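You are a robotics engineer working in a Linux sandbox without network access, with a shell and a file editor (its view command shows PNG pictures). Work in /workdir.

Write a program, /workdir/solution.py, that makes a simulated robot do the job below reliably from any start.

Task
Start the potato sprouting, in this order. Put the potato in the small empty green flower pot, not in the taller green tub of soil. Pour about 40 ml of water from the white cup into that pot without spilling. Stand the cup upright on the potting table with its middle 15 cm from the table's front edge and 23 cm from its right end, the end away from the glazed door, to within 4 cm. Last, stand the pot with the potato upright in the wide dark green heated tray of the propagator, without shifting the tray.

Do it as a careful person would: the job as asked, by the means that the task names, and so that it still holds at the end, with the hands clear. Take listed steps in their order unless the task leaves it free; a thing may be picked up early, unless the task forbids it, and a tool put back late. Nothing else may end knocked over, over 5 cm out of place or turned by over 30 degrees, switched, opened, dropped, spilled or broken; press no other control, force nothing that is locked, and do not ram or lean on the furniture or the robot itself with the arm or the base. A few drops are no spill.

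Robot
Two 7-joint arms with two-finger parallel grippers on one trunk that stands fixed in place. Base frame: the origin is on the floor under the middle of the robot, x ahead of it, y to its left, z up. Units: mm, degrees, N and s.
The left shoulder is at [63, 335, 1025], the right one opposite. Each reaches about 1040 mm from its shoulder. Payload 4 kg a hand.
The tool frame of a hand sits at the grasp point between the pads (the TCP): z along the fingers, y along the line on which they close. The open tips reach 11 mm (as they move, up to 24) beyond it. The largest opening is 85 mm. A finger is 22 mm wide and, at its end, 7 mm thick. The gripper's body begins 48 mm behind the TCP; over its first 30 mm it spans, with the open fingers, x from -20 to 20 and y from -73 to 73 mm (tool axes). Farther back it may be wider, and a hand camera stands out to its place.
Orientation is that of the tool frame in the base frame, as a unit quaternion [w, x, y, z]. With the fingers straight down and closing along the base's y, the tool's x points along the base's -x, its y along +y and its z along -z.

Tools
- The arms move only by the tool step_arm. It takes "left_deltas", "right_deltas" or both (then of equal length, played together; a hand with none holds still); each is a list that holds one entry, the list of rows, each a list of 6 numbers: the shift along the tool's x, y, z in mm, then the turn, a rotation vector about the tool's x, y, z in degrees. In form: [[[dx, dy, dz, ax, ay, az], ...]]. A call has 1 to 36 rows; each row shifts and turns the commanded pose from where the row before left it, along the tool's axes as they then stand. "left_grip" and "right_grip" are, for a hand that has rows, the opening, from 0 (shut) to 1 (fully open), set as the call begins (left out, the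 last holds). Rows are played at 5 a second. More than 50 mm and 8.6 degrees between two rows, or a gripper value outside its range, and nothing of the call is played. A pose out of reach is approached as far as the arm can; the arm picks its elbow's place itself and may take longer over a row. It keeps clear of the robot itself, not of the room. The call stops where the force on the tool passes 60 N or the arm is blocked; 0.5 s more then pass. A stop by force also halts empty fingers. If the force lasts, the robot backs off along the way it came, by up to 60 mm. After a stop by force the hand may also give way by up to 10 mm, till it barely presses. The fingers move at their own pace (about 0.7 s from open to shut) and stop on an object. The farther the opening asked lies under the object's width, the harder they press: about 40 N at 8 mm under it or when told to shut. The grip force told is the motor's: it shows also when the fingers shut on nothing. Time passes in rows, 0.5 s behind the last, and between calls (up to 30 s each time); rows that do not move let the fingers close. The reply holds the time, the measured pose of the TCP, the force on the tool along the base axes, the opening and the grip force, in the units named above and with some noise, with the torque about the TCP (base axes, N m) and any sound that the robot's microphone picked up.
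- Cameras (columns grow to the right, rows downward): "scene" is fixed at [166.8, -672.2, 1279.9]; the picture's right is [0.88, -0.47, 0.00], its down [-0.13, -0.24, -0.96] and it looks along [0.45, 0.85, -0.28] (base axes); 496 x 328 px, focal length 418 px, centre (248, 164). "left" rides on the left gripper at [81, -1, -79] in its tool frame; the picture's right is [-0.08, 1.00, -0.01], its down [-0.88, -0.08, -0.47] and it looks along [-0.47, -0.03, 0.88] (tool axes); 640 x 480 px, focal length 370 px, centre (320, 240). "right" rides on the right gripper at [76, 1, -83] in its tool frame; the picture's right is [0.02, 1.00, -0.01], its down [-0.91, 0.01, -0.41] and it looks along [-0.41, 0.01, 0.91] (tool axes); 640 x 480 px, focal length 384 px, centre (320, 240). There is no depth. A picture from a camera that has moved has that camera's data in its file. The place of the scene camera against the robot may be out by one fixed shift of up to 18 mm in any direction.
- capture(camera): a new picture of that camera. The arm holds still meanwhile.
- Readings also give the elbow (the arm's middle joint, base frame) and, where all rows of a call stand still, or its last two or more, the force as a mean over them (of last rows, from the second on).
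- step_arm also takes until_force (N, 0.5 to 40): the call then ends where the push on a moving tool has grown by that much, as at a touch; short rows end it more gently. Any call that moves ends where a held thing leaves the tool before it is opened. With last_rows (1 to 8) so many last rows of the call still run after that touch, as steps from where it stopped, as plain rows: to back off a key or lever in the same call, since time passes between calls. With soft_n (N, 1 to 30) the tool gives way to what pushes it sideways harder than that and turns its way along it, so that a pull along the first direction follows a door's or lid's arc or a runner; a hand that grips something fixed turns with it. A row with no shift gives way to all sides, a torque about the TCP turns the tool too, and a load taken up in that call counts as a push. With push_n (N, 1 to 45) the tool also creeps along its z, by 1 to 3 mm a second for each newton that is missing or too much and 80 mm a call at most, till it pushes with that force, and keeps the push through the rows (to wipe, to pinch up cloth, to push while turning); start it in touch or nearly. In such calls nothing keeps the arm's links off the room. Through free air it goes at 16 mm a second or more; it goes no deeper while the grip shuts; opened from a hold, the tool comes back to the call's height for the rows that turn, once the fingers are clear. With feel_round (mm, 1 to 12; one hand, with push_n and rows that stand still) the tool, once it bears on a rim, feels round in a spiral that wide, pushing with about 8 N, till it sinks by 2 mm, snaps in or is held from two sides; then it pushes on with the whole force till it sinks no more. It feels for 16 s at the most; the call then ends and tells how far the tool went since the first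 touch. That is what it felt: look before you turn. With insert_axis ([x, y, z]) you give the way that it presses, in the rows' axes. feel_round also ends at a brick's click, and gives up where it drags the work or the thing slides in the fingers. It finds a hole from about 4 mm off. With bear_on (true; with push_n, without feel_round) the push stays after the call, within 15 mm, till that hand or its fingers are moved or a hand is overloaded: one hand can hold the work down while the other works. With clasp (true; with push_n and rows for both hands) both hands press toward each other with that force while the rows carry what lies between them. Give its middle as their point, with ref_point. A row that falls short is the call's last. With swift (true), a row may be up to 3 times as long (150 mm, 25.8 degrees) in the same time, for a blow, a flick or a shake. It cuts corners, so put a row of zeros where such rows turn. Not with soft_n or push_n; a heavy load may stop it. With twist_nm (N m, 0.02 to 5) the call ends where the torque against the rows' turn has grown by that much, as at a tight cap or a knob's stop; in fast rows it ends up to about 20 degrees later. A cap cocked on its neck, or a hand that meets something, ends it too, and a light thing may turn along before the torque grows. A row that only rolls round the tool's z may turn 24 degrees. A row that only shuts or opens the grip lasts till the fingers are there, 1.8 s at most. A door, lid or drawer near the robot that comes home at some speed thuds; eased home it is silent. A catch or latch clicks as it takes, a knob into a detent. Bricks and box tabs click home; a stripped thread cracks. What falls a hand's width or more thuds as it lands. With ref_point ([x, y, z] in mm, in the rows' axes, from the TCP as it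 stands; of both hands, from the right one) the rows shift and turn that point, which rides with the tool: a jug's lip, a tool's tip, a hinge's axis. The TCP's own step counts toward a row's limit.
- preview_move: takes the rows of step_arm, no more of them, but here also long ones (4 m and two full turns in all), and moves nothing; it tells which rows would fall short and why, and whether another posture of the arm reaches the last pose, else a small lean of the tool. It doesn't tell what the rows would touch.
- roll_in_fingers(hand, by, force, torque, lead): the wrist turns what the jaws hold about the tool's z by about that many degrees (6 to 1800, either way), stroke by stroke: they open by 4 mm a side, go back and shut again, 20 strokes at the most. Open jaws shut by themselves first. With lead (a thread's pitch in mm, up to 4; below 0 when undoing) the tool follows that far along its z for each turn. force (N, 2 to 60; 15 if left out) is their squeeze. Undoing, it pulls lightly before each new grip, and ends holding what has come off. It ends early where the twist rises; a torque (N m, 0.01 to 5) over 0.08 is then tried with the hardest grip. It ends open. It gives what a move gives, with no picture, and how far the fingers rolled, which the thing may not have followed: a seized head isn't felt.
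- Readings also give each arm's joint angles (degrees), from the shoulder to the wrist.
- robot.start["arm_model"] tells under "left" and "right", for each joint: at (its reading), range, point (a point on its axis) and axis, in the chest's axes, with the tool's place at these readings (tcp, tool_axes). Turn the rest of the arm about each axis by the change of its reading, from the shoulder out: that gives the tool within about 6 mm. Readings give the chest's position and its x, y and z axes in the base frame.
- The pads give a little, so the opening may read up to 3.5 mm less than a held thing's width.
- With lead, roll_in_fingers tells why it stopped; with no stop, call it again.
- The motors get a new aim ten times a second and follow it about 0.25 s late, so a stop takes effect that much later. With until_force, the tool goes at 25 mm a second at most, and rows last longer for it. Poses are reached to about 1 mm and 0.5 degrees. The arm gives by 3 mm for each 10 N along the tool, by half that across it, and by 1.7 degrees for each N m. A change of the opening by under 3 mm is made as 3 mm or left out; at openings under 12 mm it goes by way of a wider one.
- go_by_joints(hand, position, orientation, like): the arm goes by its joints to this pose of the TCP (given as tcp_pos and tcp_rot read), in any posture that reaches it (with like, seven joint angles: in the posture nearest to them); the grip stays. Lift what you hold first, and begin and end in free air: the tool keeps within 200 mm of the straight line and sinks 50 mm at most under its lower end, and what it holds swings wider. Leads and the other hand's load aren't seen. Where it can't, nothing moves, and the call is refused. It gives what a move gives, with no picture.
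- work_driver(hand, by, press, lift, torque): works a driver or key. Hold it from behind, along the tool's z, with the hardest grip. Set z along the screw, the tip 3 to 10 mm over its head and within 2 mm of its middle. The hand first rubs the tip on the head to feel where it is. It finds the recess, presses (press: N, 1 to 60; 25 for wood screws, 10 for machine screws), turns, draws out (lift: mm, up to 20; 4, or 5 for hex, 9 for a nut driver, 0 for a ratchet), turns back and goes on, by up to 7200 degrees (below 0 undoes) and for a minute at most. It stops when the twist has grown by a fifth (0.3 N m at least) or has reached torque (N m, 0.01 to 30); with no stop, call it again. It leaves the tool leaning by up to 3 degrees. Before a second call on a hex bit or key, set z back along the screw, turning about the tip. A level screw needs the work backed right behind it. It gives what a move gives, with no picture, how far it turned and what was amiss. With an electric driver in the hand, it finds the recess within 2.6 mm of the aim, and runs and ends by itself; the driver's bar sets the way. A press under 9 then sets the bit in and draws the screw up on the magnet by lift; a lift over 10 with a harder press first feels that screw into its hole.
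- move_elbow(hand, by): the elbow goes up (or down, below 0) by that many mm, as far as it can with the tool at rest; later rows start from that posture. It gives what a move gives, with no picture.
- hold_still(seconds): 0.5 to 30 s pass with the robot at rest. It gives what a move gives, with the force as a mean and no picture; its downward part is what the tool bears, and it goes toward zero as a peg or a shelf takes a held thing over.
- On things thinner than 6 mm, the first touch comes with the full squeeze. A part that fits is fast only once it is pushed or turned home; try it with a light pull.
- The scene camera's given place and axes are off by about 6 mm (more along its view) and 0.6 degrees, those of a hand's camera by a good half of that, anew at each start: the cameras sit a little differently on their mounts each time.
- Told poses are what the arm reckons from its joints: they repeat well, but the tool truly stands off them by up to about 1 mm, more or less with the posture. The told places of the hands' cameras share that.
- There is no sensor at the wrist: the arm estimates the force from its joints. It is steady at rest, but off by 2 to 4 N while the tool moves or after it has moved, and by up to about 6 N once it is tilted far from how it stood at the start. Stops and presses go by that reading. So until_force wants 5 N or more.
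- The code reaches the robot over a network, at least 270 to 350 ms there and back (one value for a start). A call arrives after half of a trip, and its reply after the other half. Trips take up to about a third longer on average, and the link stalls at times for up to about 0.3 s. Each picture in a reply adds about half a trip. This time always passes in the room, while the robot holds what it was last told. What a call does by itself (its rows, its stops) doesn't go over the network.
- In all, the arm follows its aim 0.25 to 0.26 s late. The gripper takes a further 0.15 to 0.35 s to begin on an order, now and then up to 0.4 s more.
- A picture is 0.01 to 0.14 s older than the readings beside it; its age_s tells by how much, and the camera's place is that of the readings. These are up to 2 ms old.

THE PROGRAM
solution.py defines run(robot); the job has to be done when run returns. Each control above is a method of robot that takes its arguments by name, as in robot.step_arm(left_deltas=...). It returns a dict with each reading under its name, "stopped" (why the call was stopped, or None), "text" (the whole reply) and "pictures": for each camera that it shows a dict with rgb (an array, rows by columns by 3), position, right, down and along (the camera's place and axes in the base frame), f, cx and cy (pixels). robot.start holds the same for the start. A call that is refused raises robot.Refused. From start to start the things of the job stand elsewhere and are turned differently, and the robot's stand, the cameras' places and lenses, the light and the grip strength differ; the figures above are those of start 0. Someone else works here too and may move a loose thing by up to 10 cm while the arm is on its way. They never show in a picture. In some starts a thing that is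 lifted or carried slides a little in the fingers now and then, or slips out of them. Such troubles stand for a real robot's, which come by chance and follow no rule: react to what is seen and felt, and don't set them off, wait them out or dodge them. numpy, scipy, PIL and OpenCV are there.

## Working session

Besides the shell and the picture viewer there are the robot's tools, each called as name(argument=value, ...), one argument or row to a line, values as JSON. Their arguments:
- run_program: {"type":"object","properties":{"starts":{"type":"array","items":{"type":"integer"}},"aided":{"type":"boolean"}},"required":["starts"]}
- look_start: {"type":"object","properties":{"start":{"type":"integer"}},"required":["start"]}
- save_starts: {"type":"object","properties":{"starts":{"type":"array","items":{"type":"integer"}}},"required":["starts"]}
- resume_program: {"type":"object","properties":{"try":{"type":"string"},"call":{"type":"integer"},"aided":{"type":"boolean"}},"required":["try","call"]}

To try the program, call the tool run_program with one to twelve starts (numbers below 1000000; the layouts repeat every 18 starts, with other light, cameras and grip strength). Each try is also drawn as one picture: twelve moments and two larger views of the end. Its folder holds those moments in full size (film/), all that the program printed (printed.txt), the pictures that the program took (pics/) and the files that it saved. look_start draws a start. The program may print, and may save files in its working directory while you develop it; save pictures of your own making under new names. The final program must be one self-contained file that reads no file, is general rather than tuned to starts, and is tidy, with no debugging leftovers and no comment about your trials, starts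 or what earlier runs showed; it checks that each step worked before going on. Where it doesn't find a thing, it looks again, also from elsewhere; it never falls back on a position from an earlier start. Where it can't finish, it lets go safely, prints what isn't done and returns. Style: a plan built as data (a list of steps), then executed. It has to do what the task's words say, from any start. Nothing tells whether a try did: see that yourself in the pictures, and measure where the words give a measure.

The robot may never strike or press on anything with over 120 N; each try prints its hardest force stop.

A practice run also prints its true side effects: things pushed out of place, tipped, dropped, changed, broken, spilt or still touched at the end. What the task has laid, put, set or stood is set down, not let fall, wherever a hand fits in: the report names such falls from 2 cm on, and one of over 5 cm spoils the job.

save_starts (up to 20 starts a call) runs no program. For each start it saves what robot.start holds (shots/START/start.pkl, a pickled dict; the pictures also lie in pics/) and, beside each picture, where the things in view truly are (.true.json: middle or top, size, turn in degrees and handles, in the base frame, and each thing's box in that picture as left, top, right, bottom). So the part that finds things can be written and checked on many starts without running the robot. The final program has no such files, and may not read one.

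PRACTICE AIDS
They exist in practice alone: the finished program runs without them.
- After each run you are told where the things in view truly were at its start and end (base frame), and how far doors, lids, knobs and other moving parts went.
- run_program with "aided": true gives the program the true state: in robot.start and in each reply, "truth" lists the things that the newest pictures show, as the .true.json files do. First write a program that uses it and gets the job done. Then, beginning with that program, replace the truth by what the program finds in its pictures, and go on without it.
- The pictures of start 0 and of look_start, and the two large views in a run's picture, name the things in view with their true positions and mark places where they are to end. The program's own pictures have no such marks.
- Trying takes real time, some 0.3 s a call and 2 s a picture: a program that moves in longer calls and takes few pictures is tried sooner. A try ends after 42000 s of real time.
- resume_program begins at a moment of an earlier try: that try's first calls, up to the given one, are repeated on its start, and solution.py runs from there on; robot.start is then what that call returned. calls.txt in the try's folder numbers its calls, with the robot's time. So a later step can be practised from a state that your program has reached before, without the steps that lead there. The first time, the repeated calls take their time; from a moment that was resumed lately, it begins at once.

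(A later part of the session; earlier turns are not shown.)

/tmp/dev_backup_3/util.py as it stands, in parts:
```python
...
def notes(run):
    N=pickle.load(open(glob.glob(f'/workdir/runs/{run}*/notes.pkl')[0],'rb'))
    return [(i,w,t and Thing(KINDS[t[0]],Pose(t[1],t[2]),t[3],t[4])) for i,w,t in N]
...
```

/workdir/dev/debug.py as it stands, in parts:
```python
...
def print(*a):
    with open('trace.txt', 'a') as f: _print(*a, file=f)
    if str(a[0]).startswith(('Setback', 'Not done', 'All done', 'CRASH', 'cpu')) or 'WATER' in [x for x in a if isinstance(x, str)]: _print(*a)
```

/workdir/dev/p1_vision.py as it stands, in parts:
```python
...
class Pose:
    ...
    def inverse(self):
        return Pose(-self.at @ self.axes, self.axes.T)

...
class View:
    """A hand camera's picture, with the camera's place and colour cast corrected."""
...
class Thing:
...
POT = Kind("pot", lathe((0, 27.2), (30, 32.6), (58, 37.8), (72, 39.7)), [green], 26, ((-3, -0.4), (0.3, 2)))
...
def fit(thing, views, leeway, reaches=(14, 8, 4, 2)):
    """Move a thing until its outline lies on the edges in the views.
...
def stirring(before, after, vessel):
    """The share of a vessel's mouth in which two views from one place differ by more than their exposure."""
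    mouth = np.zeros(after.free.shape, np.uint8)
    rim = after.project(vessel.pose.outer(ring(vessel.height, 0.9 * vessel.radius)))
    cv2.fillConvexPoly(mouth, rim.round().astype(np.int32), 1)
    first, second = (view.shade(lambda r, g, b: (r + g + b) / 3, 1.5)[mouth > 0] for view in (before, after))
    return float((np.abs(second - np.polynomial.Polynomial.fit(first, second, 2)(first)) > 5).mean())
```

run_program(
  starts=[1001,1008,1013,1010],
)

```text
start 1001: the program ran to its end; ended at 421 s after 248 calls; force stops 0; side effects: none; picture: runs/050_start1001/film.png
truly, at the start (base frame, mm): potato middle [417.0, 239.0, 913.0], turned 162.0 degrees; nursery pot middle [480.0, 70.0, 926.0], turned 89.0 degrees; degreaser cup middle [496.0, -104.0, 925.0], turned -157.0 degrees; potting table top top [470.0, 36.0, 890.0], turned -92.0 degrees; propagator tray top [710.0, 26.0, 894.0], turned -92.0 degrees; grow light switch middle [661.0, -102.0, 1232.0], turned to -14.0 degrees (shut -14.0, open 14.0); propagator heat dial middle [592.0, 131.0, 916.0], turned to 0.0 degrees (shut 0.0, open 180.0); clay pot middle [508.0, 422.0, 944.0], turned -64.0 degrees; heated propagator middle [720.0, 25.0, 1067.0], turned -92.0 degrees
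truly, at the end (base frame, mm): nursery pot middle [712.0, 22.0, 930.0], turned 63.0 degrees; degreaser cup middle [520.0, -234.0, 925.0], turned 174.0 degrees; potting table top top [470.0, 36.0, 890.0], turned -92.0 degrees; propagator tray top [710.0, 26.0, 894.0], turned -92.0 degrees; clay pot middle [508.0, 422.0, 944.0], turned -64.0 degrees; key safe door middle [814.0, 399.0, 1293.0], turned to 0.0 degrees (shut 0.0, open 110.0); grow light switch middle [661.0, -102.0, 1232.0], turned to -14.0 degrees (shut -14.0, open 14.0); tub of potting soil middle [758.0, 400.0, 950.0], turned -67.0 degrees; garden rag middle [694.0, -349.0, 891.0], its own corners [[606.0, -304.0, 891.0], [606.0, -305.0, 893.0], [783.0, -316.0, 893.0], [784.0, -314.0, 891.0]], 57% lying open; second code wheel middle [805.0, 402.0, 1420.0], turned to 0.0 degrees (shut 0.0, open 240.0); third code wheel middle [803.0, 350.0, 1420.0], turned to 0.0 degrees (shut 0.0, open 240.0); first code wheel middle [807.0, 454.0, 1420.0], turned to 0.0 degrees (shut 0.0, open 240.0); chervil drawer middle [780.0, -675.0, 1235.0], slid to 0.0 (shut 0.0, open 115.0); cress drawer middle [780.0, -675.0, 1163.0], slid to 0.0 (shut 0.0, open 115.0); propagator heat dial middle [592.0, 131.0, 916.0], turned to 0.0 degrees (shut 0.0, open 180.0); poppy drawer middle [780.0, -675.0, 1307.0], slid to 0.0 (shut 0.0, open 115.0)
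truly, parts that move: grow light switch turns from -14 (shut) to 14 (open) degrees: -14 at the start, -14 to -14 on the way, -14 at the end; propagator heat dial turns from 0 (shut) to 180 (open) degrees: 0 at the start, 0 to 0 on the way, 0 at the end; chervil drawer slides from 0 (shut) to 115 (open) mm: 0 at the start, 0 to 0 on the way, 0 at the end; cress drawer slides from 0 (shut) to 115 (open) mm: 0 at the start, 0 to 0 on the way, 0 at the end; poppy drawer slides from 0 (shut) to 115 (open) mm: 0 at the start, 0 to 0 on the way, 0 at the end; leek drawer slides from 0 (shut) to 115 (open) mm: 0 at the start, 0 to 0 on the way, 0 at the end; key safe door turns from 0 (shut) to 110 (open) degrees: 0 at the start, 0 to 0 on the way, 0 at the end; third code wheel turns from 0 (shut) to 240 (open) degrees: 0 at the start, 0 to 0 on the way, 0 at the end
Setback: the right arm did not arrive: stopped in row 1 (right hand): the held thing left the tool; the commanded pose is now the measured one.
cpu 13 #248 t420 water [57.9, 20.4] z [889.3]

start 1008: the program ran to its end; ended at 290 s after 156 calls; force stops 0; side effects: none; picture: runs/050_start1008/film.png
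truly, at the start (base frame, mm): potato middle [539.0, 281.0, 926.0], turned -36.0 degrees; nursery pot middle [499.0, 46.0, 938.0], turned 30.0 degrees; degreaser cup middle [511.0, -105.0, 938.0], turned 27.0 degrees; potting table top top [512.0, 32.0, 902.0], turned -89.0 degrees; propagator tray top [752.0, 35.0, 906.0], turned -89.0 degrees; grow light switch middle [710.0, -95.0, 1245.0], turned to -14.0 degrees (shut -14.0, open 14.0); propagator heat dial middle [629.0, 134.0, 928.0], turned to 0.0 degrees (shut 0.0, open 180.0); clay pot middle [539.0, 417.0, 956.0], turned -77.0 degrees
truly, at the end (base frame, mm): potato middle [752.0, 35.0, 937.0], turned 157.0 degrees; nursery pot middle [751.0, 34.0, 942.0], turned 27.0 degrees; degreaser cup middle [576.0, -237.0, 938.0], turned 0.0 degrees; potting table top top [512.0, 32.0, 902.0], turned -89.0 degrees; propagator tray top [752.0, 35.0, 906.0], turned -89.0 degrees; clay pot middle [539.0, 417.0, 956.0], turned -77.0 degrees; key safe door middle [836.0, 413.0, 1305.0], turned to 0.0 degrees (shut 0.0, open 110.0); grow light switch middle [710.0, -95.0, 1245.0], turned to -14.0 degrees (shut -14.0, open 14.0); tub of potting soil middle [769.0, 422.0, 962.0], turned -55.0 degrees; propagator heat dial middle [629.0, 134.0, 928.0], turned to 0.0 degrees (shut 0.0, open 180.0); garden rag middle [756.0, -340.0, 904.0], its own corners [[666.0, -300.0, 903.0], [667.0, -301.0, 905.0], [844.0, -302.0, 905.0], [845.0, -300.0, 903.0]], 57% lying open
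truly, parts that move: grow light switch turns from -14 (shut) to 14 (open) degrees: -14 at the start, -14 to -14 on the way, -14 at the end; propagator heat dial turns from 0 (shut) to 180 (open) degrees: 0 at the start, 0 to 0 on the way, 0 at the end; key safe door turns from 0 (shut) to 110 (open) degrees: 0 at the start, 0 to 0 on the way, 0 at the end
Setback: the left arm did not arrive: it fell short.
Setback: the right arm did not arrive: stopped in row 3 (right hand): the held thing left the tool; the commanded pose is now the measured one.
cpu 13 #156 t289 water [56.4, 11.6] z [901.3]

start 1013: the program ran to its end; ended at 376 s after 210 calls; force stops 0; side effects: none; picture: runs/050_start1013/film.png
truly, at the start (base frame, mm): potato middle [432.0, 265.0, 927.0], turned 0.0 degrees; nursery pot middle [497.0, 87.0, 939.0], turned 154.0 degrees; degreaser cup middle [494.0, -44.0, 938.0], turned -88.0 degrees; potting table top top [489.0, 76.0, 903.0], turned -88.0 degrees; propagator tray top [729.0, 85.0, 907.0], turned -88.0 degrees; grow light switch middle [691.0, -47.0, 1245.0], turned to -14.0 degrees (shut -14.0, open 14.0); propagator heat dial middle [604.0, 180.0, 929.0], turned to 0.0 degrees (shut 0.0, open 180.0); clay pot middle [514.0, 446.0, 957.0], turned -146.0 degrees; heated propagator middle [739.0, 85.0, 1081.0], turned -88.0 degrees
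truly, at the end (base frame, mm): nursery pot middle [735.0, 80.0, 943.0], turned 151.0 degrees; degreaser cup middle [557.0, -193.0, 938.0], turned -131.0 degrees; potting table top top [489.0, 76.0, 903.0], turned -88.0 degrees; propagator tray top [729.0, 85.0, 907.0], turned -88.0 degrees; clay pot middle [514.0, 446.0, 957.0], turned -146.0 degrees; key safe door middle [804.0, 465.0, 1306.0], turned to 0.0 degrees (shut 0.0, open 110.0); tub of potting soil middle [730.0, 469.0, 963.0], turned -91.0 degrees; propagator heat dial middle [604.0, 180.0, 929.0], turned to 0.0 degrees (shut 0.0, open 180.0); grow light switch middle [691.0, -47.0, 1245.0], turned to -14.0 degrees (shut -14.0, open 14.0); garden rag middle [743.0, -290.0, 905.0], its own corners [[652.0, -253.0, 904.0], [653.0, -254.0, 906.0], [830.0, -250.0, 906.0], [831.0, -248.0, 904.0]], 57% lying open; heated propagator middle [739.0, 85.0, 1081.0], turned -88.0 degrees
truly, parts that move: grow light switch turns from -14 (shut) to 14 (open) degrees: -14 at the start, -14 to -14 on the way, -14 at the end; propagator heat dial turns from 0 (shut) to 180 (open) degrees: 0 at the start, 0 to 0 on the way, 0 at the end; key safe door turns from 0 (shut) to 110 (open) degrees: 0 at the start, 0 to 0 on the way, 0 at the end
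Setback: the potato is not in front of the fingers.
Setback: the pot slipped out of the fingers.
Setback: the right arm did not arrive: it fell short.
Setback: the right arm did not arrive: it fell short.
cpu 13 #210 t374 water [72.7, 34.1] z [899.5]

start 1010: the program ran to its end; ended at 505 s after 279 calls; force stops 0; side effects: none; picture: runs/050_start1010/film.png
truly, at the start (base frame, mm): potato middle [487.0, 165.0, 917.0], turned -169.0 degrees; nursery pot middle [477.0, 78.0, 929.0], turned -88.0 degrees; degreaser cup middle [499.0, -80.0, 928.0], turned 32.0 degrees; potting table top top [478.0, 48.0, 893.0], turned -88.0 degrees; propagator tray top [718.0, 54.0, 897.0], turned -88.0 degrees; grow light switch middle [678.0, -77.0, 1235.0], turned to -14.0 degrees (shut -14.0, open 14.0); propagator heat dial middle [593.0, 151.0, 919.0], turned to 0.0 degrees (shut 0.0, open 180.0); clay pot middle [508.0, 436.0, 947.0], turned -47.0 degrees; heated propagator middle [728.0, 55.0, 1071.0], turned -88.0 degrees
truly, at the end (base frame, mm): nursery pot middle [713.0, 48.0, 933.0], turned -129.0 degrees; degreaser cup middle [548.0, -221.0, 928.0], turned 3.0 degrees; potting table top top [478.0, 48.0, 893.0], turned -88.0 degrees; propagator tray top [718.0, 54.0, 897.0], turned -88.0 degrees; clay pot middle [508.0, 436.0, 947.0], turned -47.0 degrees; tub of potting soil middle [719.0, 431.0, 953.0], turned -29.0 degrees; grow light switch middle [678.0, -77.0, 1235.0], turned to -14.0 degrees (shut -14.0, open 14.0); propagator heat dial middle [593.0, 151.0, 919.0], turned to 0.0 degrees (shut 0.0, open 180.0); garden rag middle [728.0, -321.0, 895.0], its own corners [[637.0, -282.0, 894.0], [637.0, -283.0, 896.0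], [815.0, -282.0, 896.0], [816.0, -280.0, 894.0]], 57% lying open; chervil drawer middle [836.0, -640.0, 1238.0], slid to 0.0 (shut 0.0, open 115.0); cress drawer middle [836.0, -640.0, 1166.0], slid to 0.0 (shut 0.0, open 115.0); poppy drawer middle [836.0, -640.0, 1310.0], slid to 0.0 (shut 0.0, open 115.0)
truly, parts that move: grow light switch turns from -14 (shut) to 14 (open) degrees: -14 at the start, -14 to -14 on the way, -14 at the end; propagator heat dial turns from 0 (shut) to 180 (open) degrees: 0 at the start, 0 to 0 on the way, 0 at the end; chervil drawer slides from 0 (shut) to 115 (open) mm: 0 at the start, 0 to 0 on the way, 0 at the end; cress drawer slides from 0 (shut) to 115 (open) mm: 0 at the start, 0 to 0 on the way, 0 at the end; poppy drawer slides from 0 (shut) to 115 (open) mm: 0 at the start, 0 to 0 on the way, 0 at the end
Setback: the right arm did not arrive: it fell short.
cpu 14 #279 t504 water [55.8, 16.2] z [892.5]
```

```bash
cd /workdir; for s in 1001 1008; do echo "=== $s"; sed -n '/== pour/,$p' runs/050_start$s/trace.txt | cut -c1-190; done
```

```text
=== 1001
#62 t103 == pour
#63 t104 at left [438.0, 164.0, 1026.0] [-79.0, 50.0] J [-62, 32, -72, 116, 153, -42, -86] E 1386
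#64 t104 load [1.2, -0.4, 9.8] [43.9, -0.1, -36.8] 1.0 w 62.8 18.3
#65 t104 water 57.9 tilt 0.2 1.6
#72 t127 load [1.2, -0.4, 9.8] [43.9, -0.1, -36.8] 1.0 w 62.8 17.1
#73 t127 water 20.4 tilt 0.3 1.0
Poured: 37 ml, by the level in the cup.
Done: pour the water into the pot
#73 t127 == let_go
#76 t132 stir 0.177 w 73.2 15.5 F [0.36, -2.56, 1.92] rate 16.5
#79 t136 stir 0.182 w 73.2 15.1 F [0.37, -2.6, 1.92] rate 16.6
#82 t141 stir 0.162 w 73.2 15.1 F [0.39, -2.66, 1.91] rate 16.9
#85 t145 stir 0.166 w 73.2 15.0 F [0.43, -2.69, 1.91] rate 15.3
#88 t149 stir 0.123 w 73.2 15.5 F [0.41, -2.67, 1.89] rate 14.7
#91 t153 stir 0.125 w 73.2 14.8 F [0.45, -2.61, 1.88] rate 15.0
#96 t161 stir 0.024 w 73.2 18.5 F [0.38, -1.24, 0.63] rate 2.2
#98 t165 stir 0.028 w 73.2 18.4 F [0.36, -1.22, 0.67] rate 2.2
#101 t169 stir 0.016 w 72.8 18.9 F [0.37, -1.27, 0.64] rate 2.5
#103 t173 stir 0.023 w 72.8 18.2 F [0.38, -1.23, 0.63] rate 2.1
#104 t173 load [-8.8, -0.6, 13.5] [56.4, -0.1, -9.8] 0.74 w 72.8 18.2
   #106 ["stopped in row 11 (right hand): the force on the tool changed by as much as was asked; the commanded pose now lies on the row's line, as far along as the tool got"]
   #107 ["stopped in row 9 (right hand): the force on the tool changed by as much as was asked; the commanded pose now lies on the row's line, as far along as the tool got"]
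#108 t182 touch at -0.5
#110 t183 load [-8.8, -0.6, 13.5] [56.4, -0.1, -9.8] 0.74 w 72.8 18.0
#113 t187 stir 0.006 w 72.8 18.1 F [1.82, -2.57, 5.05] rate 2.3
#115 t191 stir 0.012 w 72.8 18.1 F [1.88, -2.54, 5.08] rate 2.2
#120 t200 stir 0.057 w 73.2 0.0 F [1.69, -2.27, 4.26] rate 2.3
#126 t210 stir 0.014 w 71.6 16.3 F [1.52, -1.5, -0.53] rate 2.4
#128 t214 stir 0.032 w 71.6 16.5 F [1.51, -1.45, -0.5] rate 2.3
#131 t218 stir 0.039 w 71.6 16.2 F [1.53, -1.42, -0.48] rate 2.2
#134 t222 stir 0.018 w 71.6 16.4 F [1.49, -1.4, -0.42] rate 2.2
#136 t226 stir 0.023 w 71.6 16.4 F [1.46, -1.33, -0.41] rate 2.3
#137 t226 load [-7.6, -1.1, 13.9] [56.5, 0.1, -9.7] 0.74 w 71.6 16.4
   #139 ["stopped in row 12 (right hand): the force on the tool changed by as much as was asked; the commanded pose now lies on the row's line, as far along as the tool got"]
   #140 ["stopped in row 9 (right hand): the force on the tool changed by as much as was asked; the commanded pose now lies on the row's line, as far along as the tool got"]
   #141 ["stopped in row 8 (right hand): the force on the tool changed by as much as was asked; the commanded pose now lies on the row's line, as far along as the tool got"]
#142 t238 touch at -1.7
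#144 t239 load [-6.1, -0.2, 14.5] [55.4, 0.0, -14.6] 0.72 w 71.2 16.0
#147 t243 stir 0.004 w 71.2 15.4 F [0.81, -1.41, 6.23] rate 2.7
#149 t247 stir 0.008 w 71.2 15.3 F [0.8, -1.41, 6.23] rate 2.5
#154 t256 stir 0.028 w 72.4 0.0 F [-0.47, -4.43, 3.92] rate 2.1
#160 t266 stir 0.014 w 70.8 12.2 F [1.79, -2.98, -1.49] rate 2.4
#162 t269 stir 0.023 w 70.8 12.4 F [1.79, -2.96, -1.48] rate 2.4
#163 t269 load [-5.3, -1.1, 14.1] [56.4, 0.1, -9.9] 0.72 w 70.8 12.4
   #165 ["stopped in row 12 (right hand): the force on the tool changed by as much as was asked; the commanded pose now lies on the row's line, as far along as the tool got"]
#166 t278 touch at -4.5
#168 t279 load [1.7, -0.5, 12.5] [56.2, 0.9, -11.2] 0.79 w 68.4 5.6
#171 t285 see pot ([482.1, 71.7, 889.3], 1.013, 0.97, 31)
#172 t290 at right [470.0, -410.0, 1209.0] [0.0, 15.0] J [-2, 4, 13, 75, -5, 87, 14] E 1444
Done: let go of the pot
#172 t290 == take
#172 t290 == stand
#174 t298 at left [513.0, -229.0, 950.0] [-45.0, 50.0] J [58, 37, 7, 96, 123, 4, -132] E 1361
#175 t298 load [1.2, -0.4, 9.8] [43.9, -0.1, -36.8] 1.0 w 62.8 17.8
#178 t306 touch at -5.8
#180 t308 load [6.2, -0.3, 6.6] [43.8, 0.3, -37.0] 0.98 w 62.0 14.5
#183 t314 see cup ([520.0, -234.1, 889.3], 1.007, 1.0, 61)
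#184 t319 at left [470.0, 410.0, 1209.0] [0.0, 15.0] J [53, 18, 96, 75, 152, -95, -144] E 1422
Done: stand the cup at its place
#184 t319 == take
#187 t326 at right [431.0, 42.0, 1000.0] [30.0, 42.0] J [60, 13, 7, 118, 56, 17, -74] E 1435
#188 t326 see pot ([483.0, 70.0, 889.3], 1.012, 0.99, 52)
#190 t328 see pot ([483.2, 70.1, 889.3], 1.006, 0.99, 47)
#192 t330 see pot ([483.6, 70.3, 889.3], 1.0, 1.0, 46)
#194 t333 see pot ([485.1, 69.6, 889.3], 0.987, 0.98, 50)
#196 t335 load [-5.9, 0.6, 16.9] [38.4, -0.2, -42.5] 0.98 w 75.6 29.6
#196 t335 == stand
#198 t342 at right [703.0, 23.0, 965.0] [15.0, 42.0] J [31, 39, -5, 82, 40, 24, -51] E 1353
#199 t342 load [-5.9, 0.6, 16.9] [38.4, -0.2, -42.5] 0.98 w 75.6 29.9
   #201 ["stopped in row 14 (right hand): the force on the tool changed by as much as was asked; the commanded pose now lies on the row's line, as far along as the tool got"]
   #202 ["stopped in row 10 (right hand): the force on the tool changed by as much as was asked; the commanded pose now lies on the row's line, as far along as the tool got"]
#203 t352 touch at 0.2
#205 t353 load [-5.9, 0.6, 16.9] [38.4, -0.2, -42.5] 0.98 w 75.6 30.2
#208 t357 stir 0.002 w 75.6 30.2 F [1.84, -2.28, 3.78] rate 3.2
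#210 t361 stir 0.012 w 75.6 30.1 F [1.77, -2.3, 3.81] rate 2.8
#215 t369 stir 0.08 w 78.4 4.6 F [0.83, -2.33, 4.54] rate 3.0
#221 t379 stir 0.002 w 75.6 28.2 F [1.71, 0.02, -0.46] rate 2.5
#223 t383 stir 0.002 w 75.6 28.3 F [1.7, 0.02, -0.44] rate 2.4
#224 t383 load [-5.9, -0.9, 16.5] [38.2, -0.2, -42.7] 0.98 w 75.6 28.3
   #226 ["stopped in row 12 (right hand): the force on the tool changed by as much as was asked; the commanded pose now lies on the row's line, as far along as the tool got"]
   #227 ["stopped in row 10 (right hand): the force on the tool changed by as much as was asked; the commanded pose now lies on the row's line, as far along as the tool got"]
#228 t392 touch at 0.1
#230 t393 load [-5.9, -0.9, 16.5] [38.2, -0.2, -42.7] 0.98 w 75.6 28.0
#233 t398 stir 0.001 w 75.6 28.1 F [3.41, -1.51, 2.26] rate 2.8
#235 t401 stir 0.003 w 75.6 28.1 F [3.29, -1.46, 2.23] rate 2.7
#240 t409 stir 0.115 w 76.8 0.7 F [2.58, -1.57, 2.3] rate 2.7
   #241 ['stopped in row 1 (right hand): the held thing left the tool; the commanded pose is now the measured one']
Setback: the right arm did not arrive: stopped in row 1 (right hand): the held thing left the tool; the commanded pose is now the measured one.
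#244 t415 see pot ([710.8, 23.7, 893.3], 1.021, 0.92, 23)
#246 t420 at right [470.0, -410.0, 1209.0] [0.0, 15.0] J [-16, 4, -3, 74, -3, 87, 14] E 1444
Done: stand the pot in the tray
#246 t420 == keep_at
#247 t420 see cup ([521.0, -232.6, 889.3], 1.024, 0.99, 86)
#248 t420 see cup ([521.0, -232.5, 889.3], 1.023, 0.99, 75)
#248 t420 at right [470.0, -410.0, 1209.0] [0.0, 15.0] J [-16, 4, -3, 74, -3, 87, 14] E 1444
Done: see that the cup is still at its place
cpu 13 #248 t420 water [57.9, 20.4] z [889.3]
=== 1008
#68 t120 == pour
#69 t121 at left [445.0, 138.0, 1039.0] [-71.0, 50.0] J [-58, 61, -108, 118, 49, 41, 10] E 1235
#70 t121 load [-0.3, 0.2, 11.0] [43.7, 0.1, -37.0] 1.0 w 62.4 36.5
#71 t121 water 56.4 tilt 0.2 0.6
#78 t145 load [-0.3, 0.2, 11.0] [43.7, 0.1, -37.0] 1.0 w 62.4 35.5
#79 t145 water 11.6 tilt 0.2 0.5
Poured: 45 ml, by the level in the cup.
Done: pour the water into the pot
#79 t145 == let_go
#82 t150 stir 0.012 w 73.5 35.7 F [-0.71, -0.8, 1.56] rate 3.1
#84 t154 stir 0.021 w 73.5 36.3 F [-0.72, -0.74, 1.5] rate 3.1
#89 t164 stir 0.005 w 73.3 6.5 F [-0.65, -0.83, -0.64] rate 3.2
#91 t168 stir 0.013 w 73.3 6.9 F [-0.72, -0.72, -0.63] rate 3.5
#95 t174 stir 0.02 w 77.9 0.1 F [-1.12, -0.21, -2.3] rate 2.6
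#97 t178 stir 0.024 w 77.9 0.2 F [-1.13, -0.24, -2.3] rate 2.4
#100 t184 see pot ([501.3, 51.0, 901.3], 1.01, 0.91, 31)
#101 t189 at right [470.0, -410.0, 1221.0] [0.0, 15.0] J [7, 4, 24, 72, -6, 90, 15] E 1444
Done: let go of the pot
#101 t189 == take
#101 t189 == stand
#103 t197 at left [570.0, -232.0, 964.0] [-45.0, 50.0] J [32, 43, -28, 85, 82, 18, -72] E 1334
#104 t197 load [-0.3, 0.2, 11.0] [43.7, 0.1, -37.0] 1.0 w 61.9 25.1
   #106 ["stopped in row 14 (left hand): the force on the tool changed by as much as was asked; the commanded pose now lies on the row's line, as far along as the tool got"]
#108 t206 touch at -0.4
#110 t207 load [-0.3, 0.2, 11.0] [43.7, 0.1, -37.0] 1.0 w 61.9 25.6
Setback: the left arm did not arrive: it fell short.
#115 t218 see cup ([576.3, -237.4, 901.3], 1.019, 0.99, 54)
#116 t223 at left [470.0, 410.0, 1221.0] [0.0, 15.0] J [-71, 20, -86, 70, 23, 93, -9] E 1423
Done: stand the cup at its place
#116 t223 == take
#119 t230 at right [450.0, 21.0, 1012.0] [30.0, 42.0] J [56, 11, 9, 118, 43, 16, -57] E 1438
#120 t230 see pot ([502.0, 50.6, 901.3], 1.005, 1.0, 66)
#122 t232 see pot ([502.1, 50.5, 901.3], 1.005, 1.0, 58)
#124 t235 see pot ([502.0, 51.1, 901.3], 1.003, 0.94, 60)
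#126 t238 see pot ([503.7, 52.3, 901.3], 0.971, 1.0, 59)
#128 t241 load [-4.9, -1.2, 17.3] [38.3, 0.3, -42.7] 1.0 w 76.0 37.5
#128 t241 == stand
#130 t248 at right [745.0, 32.0, 976.0] [30.0, 42.0] J [17, 44, -19, 72, 26, 25, -15] E 1329
#131 t248 load [-4.9, -1.2, 17.3] [38.3, 0.3, -42.7] 1.0 w 76.0 37.6
   #133 ["stopped in row 13 (right hand): the force on the tool changed by as much as was asked; the commanded pose now lies on the row's line, as far along as the tool got"]
#135 t257 touch at -0.3
#137 t258 load [-4.9, -1.2, 17.3] [38.3, 0.3, -42.7] 1.0 w 76.0 38.1
#140 t263 stir 0.009 w 76.0 37.8 F [-0.99, -0.07, 5.36] rate 2.8
#142 t267 stir 0.028 w 76.0 37.8 F [-0.9, 0.02, 5.36] rate 2.9
#145 t271 stir 0.004 w 76.0 37.8 F [-0.89, -0.29, 5.55] rate 2.9
#147 t275 stir 0.013 w 76.0 37.5 F [-0.92, -0.52, 4.99] rate 2.8
   #149 ['stopped in row 3 (right hand): the held thing left the tool; the commanded pose is now the measured one']
Setback: the right arm did not arrive: stopped in row 3 (right hand): the held thing left the tool; the commanded pose is now the measured one.
#152 t284 see pot ([750.9, 34.6, 905.3], 1.016, 0.94, 30)
#154 t289 at right [470.0, -410.0, 1221.0] [0.0, 15.0] J [-26, 5, -14, 71, -2, 90, 12] E 1444
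Done: stand the pot in the tray
#154 t289 == keep_at
#155 t289 see cup ([576.0, -237.6, 901.3], 1.018, 0.99, 66)
#156 t289 see cup ([576.0, -237.5, 901.3], 1.017, 0.99, 66)
#156 t289 at right [470.0, -410.0, 1221.0] [0.0, 15.0] J [-26, 5, -14, 71, -2, 90, 12] E 1444
Done: see that the cup is still at its place
cpu 13 #156 t289 water [56.4, 11.6] z [901.3]
```

```bash
cd /workdir; for s in 1013 1010; do echo "=== $s"; sed -n '/== make_room/,$p' runs/050_start$s/trace.txt | grep -v " at right\| at left" | cut -c1-170; done
```

```text
=== 1013
#66 t111 == make_room
#66 t111 == steady
#70 t120 see pot ([494.8, 89.7, 899.5], 1.018, 0.97, 37)
#72 t122 see pot ([495.5, 89.0, 899.5], 1.018, 0.93, 32)
#74 t124 see pot ([495.8, 88.8, 899.5], 1.019, 0.85, 31)
#76 t128 see pot ([495.5, 92.2, 899.5], 1.005, 0.73, 34)
Done: steady the pot
#76 t128 == take
#76 t128 == pour
#78 t130 load [1.1, -0.5, 10.7] [43.8, 0.2, -37.0] 1.0 w 62.9 12.1
#79 t130 water 72.7 tilt 0.2 1.2
#86 t153 load [1.1, -0.5, 10.7] [43.8, 0.2, -37.0] 1.0 w 62.9 11.6
#87 t153 water 34.1 tilt 0.1 1.4
Poured: 39 ml, by the level in the cup.
Done: pour the water into the pot
#87 t153 == let_go
#90 t158 stir 0.01 w 74.4 11.5 F [2.97, -5.28, 0.4] rate 3.2
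#92 t162 stir 0.022 w 74.4 11.8 F [2.98, -5.27, 0.39] rate 3.2
#97 t171 stir 0.049 w 75.1 0.1 F [2.86, -4.36, -2.45] rate 2.4
#103 t181 stir 0.002 w 73.6 12.3 F [2.4, -5.39, -4.65] rate 2.9
#105 t185 stir 0.009 w 73.6 11.7 F [2.41, -5.4, -4.72] rate 3.0
#106 t185 load [-9.7, 0.5, 14.3] [56.5, 0.1, -9.8] 0.73 w 73.6 11.7
   #108 ["stopped in row 13 (right hand): the force on the tool changed by as much as was asked; the commanded pose now lies on the row's line, as far along as the tool g
Setback: the pot slipped out of the fingers.
#112 t199 see pot ([493.9, 93.8, 899.5], 1.021, 0.98, 31)
Done: let go of the pot
#113 t204 == take
#113 t204 == stand
#116 t212 load [1.1, -0.5, 10.7] [43.8, 0.2, -37.0] 1.0 w 62.9 11.0
   #118 ["stopped in row 15 (left hand): the force on the tool changed by as much as was asked; the commanded pose now lies on the row's line, as far along as the tool go
#119 t221 touch at -3.5
#121 t222 load [4.8, -0.3, 8.2] [43.5, 1.0, -37.2] 1.0 w 61.9 9.9
#124 t228 see cup ([557.3, -194.1, 899.5], 1.022, 1.0, 64)
Done: stand the cup at its place
#125 t234 == take
#129 t240 see pot ([495.5, 91.5, 899.5], 1.01, 0.99, 59)
#131 t243 see pot ([495.8, 91.6, 899.5], 1.008, 0.99, 53)
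#133 t245 see pot ([496.3, 92.0, 899.5], 1.007, 1.0, 60)
#135 t249 see pot ([496.5, 92.9, 899.5], 0.996, 1.0, 58)
#137 t251 load [-4.0, -1.5, 15.7] [38.6, 0.3, -42.4] 1.0 w 74.1 12.2
#137 t251 == stand
#140 t258 load [-4.0, -1.5, 15.7] [38.6, 0.3, -42.4] 1.0 w 74.1 12.7
   #142 ["stopped in row 14 (right hand): the force on the tool changed by as much as was asked; the commanded pose now lies on the row's line, as far along as the tool g
#144 t267 touch at -1.5
#146 t269 load [-4.0, -1.5, 15.7] [38.6, 0.3, -42.4] 1.0 w 73.6 12.1
#149 t273 stir 0.057 w 73.6 11.4 F [1.22, -2.08, 9.5] rate 3.2
#152 t278 stir 0.034 w 73.6 11.6 F [1.08, -2.09, 9.35] rate 3.5
#155 t282 stir 0.034 w 73.6 11.7 F [1.0, -2.12, 9.2] rate 3.2
#158 t287 stir 0.023 w 73.6 11.0 F [0.96, -2.11, 9.05] rate 3.2
#160 t291 stir 0.034 w 73.6 11.1 F [0.9, -2.1, 8.97] rate 3.2
#163 t295 stir 0.012 w 73.3 11.2 F [0.92, -2.03, 8.9] rate 3.1
#165 t299 stir 0.047 w 73.6 11.6 F [0.86, -2.02, 8.78] rate 3.4
#168 t304 stir 0.011 w 73.3 11.4 F [0.77, -1.98, 8.69] rate 3.1
#170 t308 stir 0.034 w 73.3 11.1 F [0.7, -1.96, 8.63] rate 3.0
#175 t317 stir 0.001 w 72.8 11.4 F [0.61, -1.25, -0.47] rate 2.8
#177 t321 stir 0.003 w 72.8 11.4 F [0.63, -1.3, -0.46] rate 2.6
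#178 t321 load [-1.8, -1.5, 13.4] [38.9, 0.4, -42.1] 1.0 w 72.8 11.4
Setback: the right arm did not arrive: it fell short.
#179 t323 == take
#179 t323 == stand
#180 t323 load [-1.8, -1.5, 13.4] [38.9, 0.4, -42.1] 1.0 w 72.8 10.9
   #182 ["stopped in row 14 (right hand): the force on the tool changed by as much as was asked; the commanded pose now lies on the row's line, as far along as the tool g
#184 t333 touch at -0.8
#186 t334 load [-1.8, -1.5, 13.4] [38.9, 0.4, -42.1] 1.0 w 72.8 11.6
#189 t339 stir 0.035 w 72.8 11.7 F [1.64, -1.79, 9.08] rate 3.3
#192 t344 stir 0.028 w 72.8 12.0 F [1.58, -1.8, 8.9] rate 3.1
#195 t348 stir 0.013 w 72.8 11.6 F [1.57, -1.86, 8.71] rate 3.0
#197 t352 stir 0.018 w 72.8 11.5 F [1.61, -1.86, 8.68] rate 2.9
#202 t361 stir 0.092 w 74.1 0.0 F [0.56, -3.32, 3.64] rate 2.5
Setback: the right arm did not arrive: it fell short.
#206 t369 see pot ([732.4, 79.8, 903.5], 1.014, 0.91, 29)
Done: stand the pot in the tray
#208 t374 == keep_at
#209 t374 see cup ([554.8, -192.9, 899.5], 1.019, 0.99, 72)
#210 t374 see cup ([554.9, -192.9, 899.5], 1.019, 0.98, 69)
Done: see that the cup is still at its place
cpu 13 #210 t374 water [72.7, 34.1] z [899.5]
=== 1010
#52 t99 == make_room
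#52 t99 == steady
#56 t107 see pot ([472.8, 81.9, 892.5], 1.009, 0.96, 42)
#58 t109 see pot ([473.0, 81.2, 892.5], 1.004, 0.9, 38)
#60 t112 see pot ([473.0, 80.9, 892.5], 1.001, 0.83, 53)
#62 t115 see pot ([471.8, 83.1, 892.5], 0.988, 0.85, 48)
Done: steady the pot
#62 t115 == take
#62 t115 == pour
#64 t117 load [1.2, 0.5, 10.5] [43.9, 0.0, -36.8] 1.0 w 62.1 22.5
#65 t117 water 55.8 tilt 0.2 0.6
#72 t141 load [1.2, 0.5, 10.5] [43.9, 0.0, -36.8] 1.0 w 62.1 21.5
#73 t141 water 16.2 tilt 0.1 0.5
Poured: 40 ml, by the level in the cup.
Done: pour the water into the pot
#73 t141 == let_go
#76 t146 stir 0.15 w 73.3 22.8 F [-3.78, -1.21, 3.49] rate 18.7
#79 t150 stir 0.133 w 73.3 22.5 F [-3.78, -1.22, 3.46] rate 17.3
#82 t155 stir 0.181 w 73.3 22.4 F [-3.74, -1.23, 3.45] rate 16.3
#85 t160 stir 0.117 w 73.3 23.0 F [-3.71, -1.2, 3.43] rate 17.0
#88 t164 stir 0.123 w 73.3 22.7 F [-3.72, -1.21, 3.39] rate 16.9
#91 t169 stir 0.194 w 73.3 22.3 F [-3.72, -1.16, 3.4] rate 8.7
#96 t177 stir 0.024 w 72.8 23.8 F [-3.84, -0.66, -1.24] rate 2.7
#98 t181 stir 0.038 w 72.8 25.2 F [-3.84, -0.64, -1.25] rate 2.7
#101 t186 stir 0.009 w 72.8 24.9 F [-3.83, -0.67, -1.24] rate 2.6
#103 t190 stir 0.019 w 72.8 24.5 F [-3.8, -0.65, -1.23] rate 2.7
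#104 t190 load [-10.8, -0.7, 12.3] [56.5, 0.4, -9.7] 0.85 w 72.8 24.5
   #106 ["stopped in row 13 (right hand): the force on the tool changed by as much as was asked; the commanded pose now lies on the row's line, as far along as the tool g
   #107 ["stopped in row 8 (right hand): the force on the tool changed by as much as was asked; the commanded pose now lies on the row's line, as far along as the tool go
#108 t199 touch at -0.3
#110 t201 load [-10.8, -0.7, 12.3] [56.5, 0.4, -9.7] 0.85 w 72.8 23.3
#113 t205 stir 0.01 w 72.8 24.4 F [-4.15, -0.32, -0.09] rate 2.7
#115 t209 stir 0.015 w 72.8 23.5 F [-4.14, -0.32, -0.12] rate 3.0
#120 t217 stir 0.038 w 74.0 0.0 F [-3.9, -0.57, 0.2] rate 2.5
#126 t228 stir 0.022 w 72.1 24.0 F [-3.79, -0.34, -1.79] rate 2.8
#128 t232 stir 0.027 w 72.1 24.1 F [-3.77, -0.3, -1.77] rate 2.5
#131 t236 stir 0.03 w 72.1 23.9 F [-3.75, -0.3, -1.79] rate 2.9
#134 t241 stir 0.03 w 72.1 23.7 F [-3.71, -0.3, -1.79] rate 2.5
#137 t245 stir 0.022 w 72.1 23.2 F [-3.7, -0.32, -1.8] rate 2.4
#139 t249 stir 0.028 w 72.1 23.4 F [-3.7, -0.31, -1.82] rate 2.6
#142 t254 stir 0.013 w 72.1 23.5 F [-3.7, -0.27, -1.83] rate 2.5
#144 t258 stir 0.029 w 72.1 23.7 F [-3.7, -0.22, -1.86] rate 3.0
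#147 t262 stir 0.01 w 72.1 23.1 F [-3.72, -0.22, -1.84] rate 2.8
#149 t266 stir 0.02 w 72.1 23.8 F [-3.72, -0.24, -1.84] rate 2.6
#150 t266 load [-10.2, -1.2, 12.0] [56.5, 0.6, -9.7] 0.85 w 72.1 23.8
   #152 ["stopped in row 13 (right hand): the force on the tool changed by as much as was asked; the commanded pose now lies on the row's line, as far along as the tool g
   #153 ["stopped in row 9 (right hand): the force on the tool changed by as much as was asked; the commanded pose now lies on the row's line, as far along as the tool go
   #154 ["stopped in row 8 (right hand): the force on the tool changed by as much as was asked; the commanded pose now lies on the row's line, as far along as the tool go
#155 t278 touch at -2.2
#157 t280 load [-7.8, -0.6, 12.8] [55.7, 0.8, -13.3] 0.92 w 70.7 18.6
#160 t284 stir 0.004 w 70.7 18.2 F [-3.25, -0.61, -1.05] rate 2.9
#162 t288 stir 0.029 w 70.7 19.5 F [-3.21, -0.53, -1.15] rate 2.8
#165 t293 stir 0.002 w 70.7 19.7 F [-3.2, -0.51, -1.23] rate 2.9
#167 t297 stir 0.007 w 70.7 19.0 F [-3.18, -0.54, -1.29] rate 2.8
#172 t306 stir 0.038 w 71.6 0.0 F [-3.16, -0.73, 0.25] rate 2.9
#178 t317 stir 0.013 w 70.4 16.8 F [-3.34, -0.61, -1.47] rate 3.0
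#180 t321 stir 0.013 w 70.4 16.4 F [-3.35, -0.63, -1.44] rate 2.9
#181 t321 load [-7.1, -1.3, 11.3] [56.4, 0.6, -9.9] 0.92 w 70.4 16.4
   #183 ["stopped in row 12 (right hand): the force on the tool changed by as much as was asked; the commanded pose now lies on the row's line, as far along as the tool g
   #184 ["stopped in row 10 (right hand): the force on the tool changed by as much as was asked; the commanded pose now lies on the row's line, as far along as the tool g
   #185 ["stopped in row 8 (right hand): the force on the tool changed by as much as was asked; the commanded pose now lies on the row's line, as far along as the tool go
#186 t333 touch at -1.8
#188 t334 load [-4.9, -0.3, 12.4] [55.9, 0.9, -12.6] 0.85 w 70.0 14.1
#191 t339 stir 0.024 w 70.0 14.5 F [-3.19, -1.91, 1.39] rate 2.7
#193 t343 stir 0.037 w 70.0 14.3 F [-3.22, -1.96, 1.32] rate 2.8
#196 t347 stir 0.011 w 70.0 14.5 F [-3.27, -1.97, 1.28] rate 2.7
#198 t351 stir 0.008 w 70.0 14.1 F [-3.31, -1.98, 1.2] rate 2.8
#203 t360 stir 0.063 w 71.2 0.0 F [-3.3, -1.78, 1.24] rate 2.1
#209 t370 stir 0.02 w 69.5 14.6 F [-3.5, -1.06, -1.48] rate 2.8
#211 t374 stir 0.022 w 69.5 14.9 F [-3.48, -1.08, -1.49] rate 2.8
#212 t374 load [-4.7, -1.7, 11.5] [56.4, 0.8, -10.1] 0.85 w 69.5 14.9
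   #214 ["stopped in row 12 (right hand): the force on the tool changed by as much as was asked; the commanded pose now lies on the row's line, as far along as the tool g
   #215 ["stopped in row 10 (right hand): the force on the tool changed by as much as was asked; the commanded pose now lies on the row's line, as far along as the tool g
#216 t385 touch at -4.9
#218 t386 load [1.2, -0.6, 12.6] [55.6, 0.8, -13.8] 0.82 w 68.3 10.0
#221 t392 see pot ([471.9, 85.6, 892.5], 1.012, 0.91, 35)
Done: let go of the pot
#222 t398 == take
#222 t398 == stand
#225 t407 load [1.2, 0.5, 10.5] [43.9, 0.0, -36.8] 1.0 w 62.1 21.3
   #227 ["stopped in row 16 (left hand): the force on the tool changed by as much as was asked; the commanded pose now lies on the row's line, as far along as the tool go
   #228 ["stopped in row 10 (left hand): the force on the tool changed by as much as was asked; the commanded pose now lies on the row's line, as far along as the tool go
#229 t417 touch at -0.0
#231 t418 load [1.2, 0.5, 10.5] [43.9, 0.0, -36.8] 1.0 w 62.1 21.3
#234 t424 see cup ([546.7, -219.9, 892.5], 1.005, 1.0, 58)
Done: stand the cup at its place
#235 t429 == take
#239 t436 see pot ([472.8, 84.2, 892.5], 1.003, 1.0, 62)
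#241 t439 see pot ([473.0, 84.5, 892.5], 0.999, 1.0, 62)
#243 t442 see pot ([473.1, 85.0, 892.5], 0.996, 0.97, 66)
#245 t445 see pot ([472.8, 87.2, 892.5], 0.98, 1.0, 69)
#247 t447 load [-3.1, -0.4, 18.0] [38.5, -0.1, -42.4] 1.0 w 71.6 19.9
#247 t447 == stand
#250 t454 load [-3.1, -0.4, 18.0] [38.5, -0.1, -42.4] 1.0 w 71.6 20.1
   #252 ["stopped in row 12 (right hand): the force on the tool changed by as much as was asked; the commanded pose now lies on the row's line, as far along as the tool g
#254 t463 touch at -0.4
#256 t465 load [-3.1, -0.4, 18.0] [38.5, -0.1, -42.4] 1.0 w 72.1 20.4
#259 t469 stir 0.011 w 72.1 21.0 F [-0.85, 0.04, 8.35] rate 3.5
#261 t474 stir 0.027 w 71.6 20.7 F [-1.24, -0.55, 8.2] rate 3.4
#264 t478 stir 0.018 w 71.6 21.0 F [-1.92, -0.09, 8.03] rate 3.2
#266 t482 stir 0.022 w 71.6 20.3 F [-1.58, -0.19, 8.07] rate 3.3
#271 t492 stir 0.107 w 72.8 2.2 F [-0.6, -0.22, 2.06] rate 3.0
Setback: the right arm did not arrive: it fell short.
#275 t499 see pot ([712.3, 48.5, 896.5], 1.009, 0.87, 21)
Done: stand the pot in the tray
#277 t504 == keep_at
#278 t504 see cup ([548.6, -221.3, 892.5], 1.019, 0.94, 72)
#279 t504 see cup ([548.8, -221.1, 892.5], 1.02, 0.94, 72)
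Done: see that the cup is still at its place
cpu 14 #279 t504 water [55.8, 16.2] z [892.5]
```

```bash
cd /workdir; cat > dev/stir2.py <<'E'
import sys,glob,pickle,re,numpy as np
sys.path.insert(0,'/workdir'); from solution import *
import builtins; print=builtins.print
for run in sorted(sum([glob.glob(f'/workdir/runs/{a}*') for a in sys.argv[1:]],[])):
    log=pickle.load(open(run+'/log.pkl','rb')); notes=pickle.load(open(run+'/notes.pkl','rb'))
    idx=[int(m) for m in re.findall(r'#(\d+) t\d+ stir',open(run+'/trace.txt').read())]
    def pose(r): return Pose(np.array(r['right_tcp_pos'],float),Rotation.from_quat(np.roll(r['right_tcp_rot'],-1)).as_matrix())
    def V(i): r=log[i][1]; return View(r['pictures']['right'],pose(r),r['right_gripper_width'])
    print(run); out=[]
    for i in idx:
        if log[i+1][0]!='capture': continue
        n=[x for x in notes if x[0]<=i and x[2] and x[2][0]=='pot'][-1]
        rel=pose(log[n[0]][1]).inverse()@Pose(n[2][1],n[2][2]); pot=Thing(POT,pose(log[i][1])@rel,n[2][3])
        out.append('%d r%.0f L%.3f S%.3f'%(i,log[i-1][1]['real']/3,stirring(V(i-2),V(i),pot),stirring(V(i),V(i+1),pot)))
    print(' | '.join(out))
E
python dev/stir2.py 050; rm -rf __pycache__
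python - <<'E'
import pickle,numpy as np
for run,rng in (('050_start1008',range(104,113)),('050_start1013',range(140,147)),('050_start1001',range(175,181))):
    log=pickle.load(open(f'/workdir/runs/{run}/log.pkl','rb'))
    for i in rng:
        n,r=log[i]; a=r['args']; s='left' if 'left_deltas' in a else 'right'
        if n=='step_arm': print(run,i,len(a[s+'_deltas'][0]),np.round(np.linalg.norm(np.sum(a[s+'_deltas'][0],0)[:3]),1),a.get('until_force'),r[s+'_tcp_pos'],r[s+'_force'],r[s+'_gripper_force'],str(r['stopped'])[:30])
E
```

```text
/workdir/runs/050_start1001
050_start1008 105 2 10.0 None [569.7, -231.2, 954.5] [1.0, -0.1, -0.8] 25.5 None
050_start1008 106 16 19.0 6 [570.5, -232.0, 943.9] [-0.4, -1.0, 2.3] 25.3 stopped in row 14 (left hand):
050_start1008 107 10 9.3 10 [569.9, -231.4, 943.3] [0.2, -1.3, 10.7] 25.6 None
050_start1008 108 1 0.7 None [569.9, -231.4, 943.3] [-0.2, -1.0, 11.6] 25.2 None
050_start1008 111 5 0.0 None [569.7, -231.1, 943.3] [0.4, -1.2, 1.5] 0.0 None
050_start1008 112 8 90.0 None [519.7, -181.7, 992.0] [0.1, -0.9, 0.2] 0.1 None
050_start1013 141 2 10.0 None [726.9, 74.1, 962.8] [0.5, -0.7, -0.3] 12.4 None
050_start1013 142 16 19.0 6 [727.3, 74.1, 953.3] [0.5, -1.6, 2.3] 12.5 stopped in row 14 (right hand)
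050_start1013 143 9 8.7 10 [726.9, 74.9, 952.7] [-0.5, -3.1, 9.5] 12.8 None
050_start1013 144 1 0.7 None [726.7, 74.8, 952.2] [1.3, -2.1, 9.9] 12.4 None
050_start1001 176 2 10.0 None [514.6, -227.9, 940.1] [-1.7, -0.7, 0.7] 17.6 None
050_start1001 177 16 19.0 6 [514.8, -229.6, 928.8] [-2.3, -1.2, 5.9] 17.7 None
050_start1001 178 9 8.2 10 [514.8, -229.2, 924.0] [-1.4, 0.7, 7.7] 15.6 NoneTraceback (most recent call last):
  File "/workdir/dev/stir2.py", line 13, in <module>
    rel=pose(log[n[0]][1]).inverse()@Pose(n[2][1],n[2][2]); pot=Thing(POT,pose(log[i][1])@rel,n[2][3])
        ~~~~^^^^^^^^^^^^^^
  File "/workdir/dev/stir2.py", line 7, in pose
    def pose(r): return Pose(np.array(r['right_tcp_pos'],float),Rotation.from_quat(np.roll(r['right_tcp_rot'],-1)).as_matrix())
                                      ~^^^^^^^^^^^^^^^^^
KeyError: 'right_tcp_pos'
```

```bash
cd /workdir; python - <<'E'
t=open('dev/stir2.py').read()
t=t.replace("    idx=","    acc={}\n    for k,(nm,r) in enumerate(log):\n        acc.update(r); log[k]=(nm,dict(acc))\n    idx=",1)
open('dev/stir2.py','w').write(t)
E
python dev/stir2.py 050; rm -rf __pycache__
```

```text
/workdir/runs/050_start1001
76 r16 L0.198 S0.131 | 79 r17 L0.189 S0.118 | 82 r17 L0.187 S0.088 | 85 r15 L0.167 S0.118 | 88 r15 L0.134 S0.107 | 98 r2 L0.018 S0.001 | 103 r2 L0.011 S0.013 | 128 r2 L0.024 S0.027 | 131 r2 L0.031 S0.015 | 136 r2 L0.016 S0.015 | 162 r2 L0.017 S0.000 | 223 r2 L0.001 S0.002
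/workdir/runs/050_start1008
142 r3 L0.008 S0.002
/workdir/runs/050_start1010
76 r19 L0.144 S0.100 | 79 r17 L0.137 S0.148 | 82 r16 L0.181 S0.126 | 85 r17 L0.116 S0.095 | 88 r17 L0.118 S0.102 | 98 r3 L0.019 S0.001 | 103 r3 L0.013 S0.000 | 128 r3 L0.014 S0.011 | 131 r3 L0.029 S0.025 | 134 r2 L0.029 S0.013 | 139 r3 L0.017 S0.001 | 144 r3 L0.020 S0.020 | 149 r3 L0.012 S0.002 | 162 r3 L0.027 S0.001 | 180 r3 L0.016 S0.011 | 193 r3 L0.013 S0.000 | 211 r3 L0.007 S0.001 | 261 r3 L0.023 S0.025
/workdir/runs/050_start1013
105 r3 L0.007 S0.000 | 149 r3 L0.055 S0.007 | 152 r4 L0.032 S0.015 | 155 r3 L0.032 S0.004 | 160 r3 L0.013 S0.004 | 165 r3 L0.024 S0.007 | 177 r3 L0.001 S0.000 | 189 r3 L0.033 S0.011 | 192 r3 L0.027 S0.005
```

```bash
cd /workdir; python - <<'E'
import pickle,numpy as np,cv2
rows=[]
for run,pairs in (('1001',[(82,83),(128,129),(118,120),(238,240)]),('1010',[(131,132),(261,262),(269,271)]),('1013',[(147,149)])):
    log=pickle.load(open(f'runs/050_start{run}/log.pkl','rb'))
    for a,b in pairs:
        A,B=[log[i][1]['pictures']['right']['rgb'] for i in (a,b)]
        f,s=[cv2.GaussianBlur(x.astype(np.float32).mean(2),(0,0),1.5) for x in (A,B)]
        d=s-np.polynomial.Polynomial.fit(f.ravel(),s.ravel(),2)(f)
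        D=np.repeat(np.clip(128+d*12,0,255).astype(np.uint8)[...,None],3,2)
        t=np.hstack([B[60:480,130:510],D[60:480,130:510]]).copy(); cv2.putText(t,f'{run} {a}-{b}',(5,20),0,.7,(255,255,0),2); rows.append(t)
m=np.vstack([np.hstack(rows[i:i+2]) for i in range(0,8,2)])
cv2.imwrite('/tmp/m.png',cv2.resize(m,None,fx=.85,fy=.85,interpolation=cv2.INTER_AREA)[...,::-1])
E
```

```text
(no output)
```

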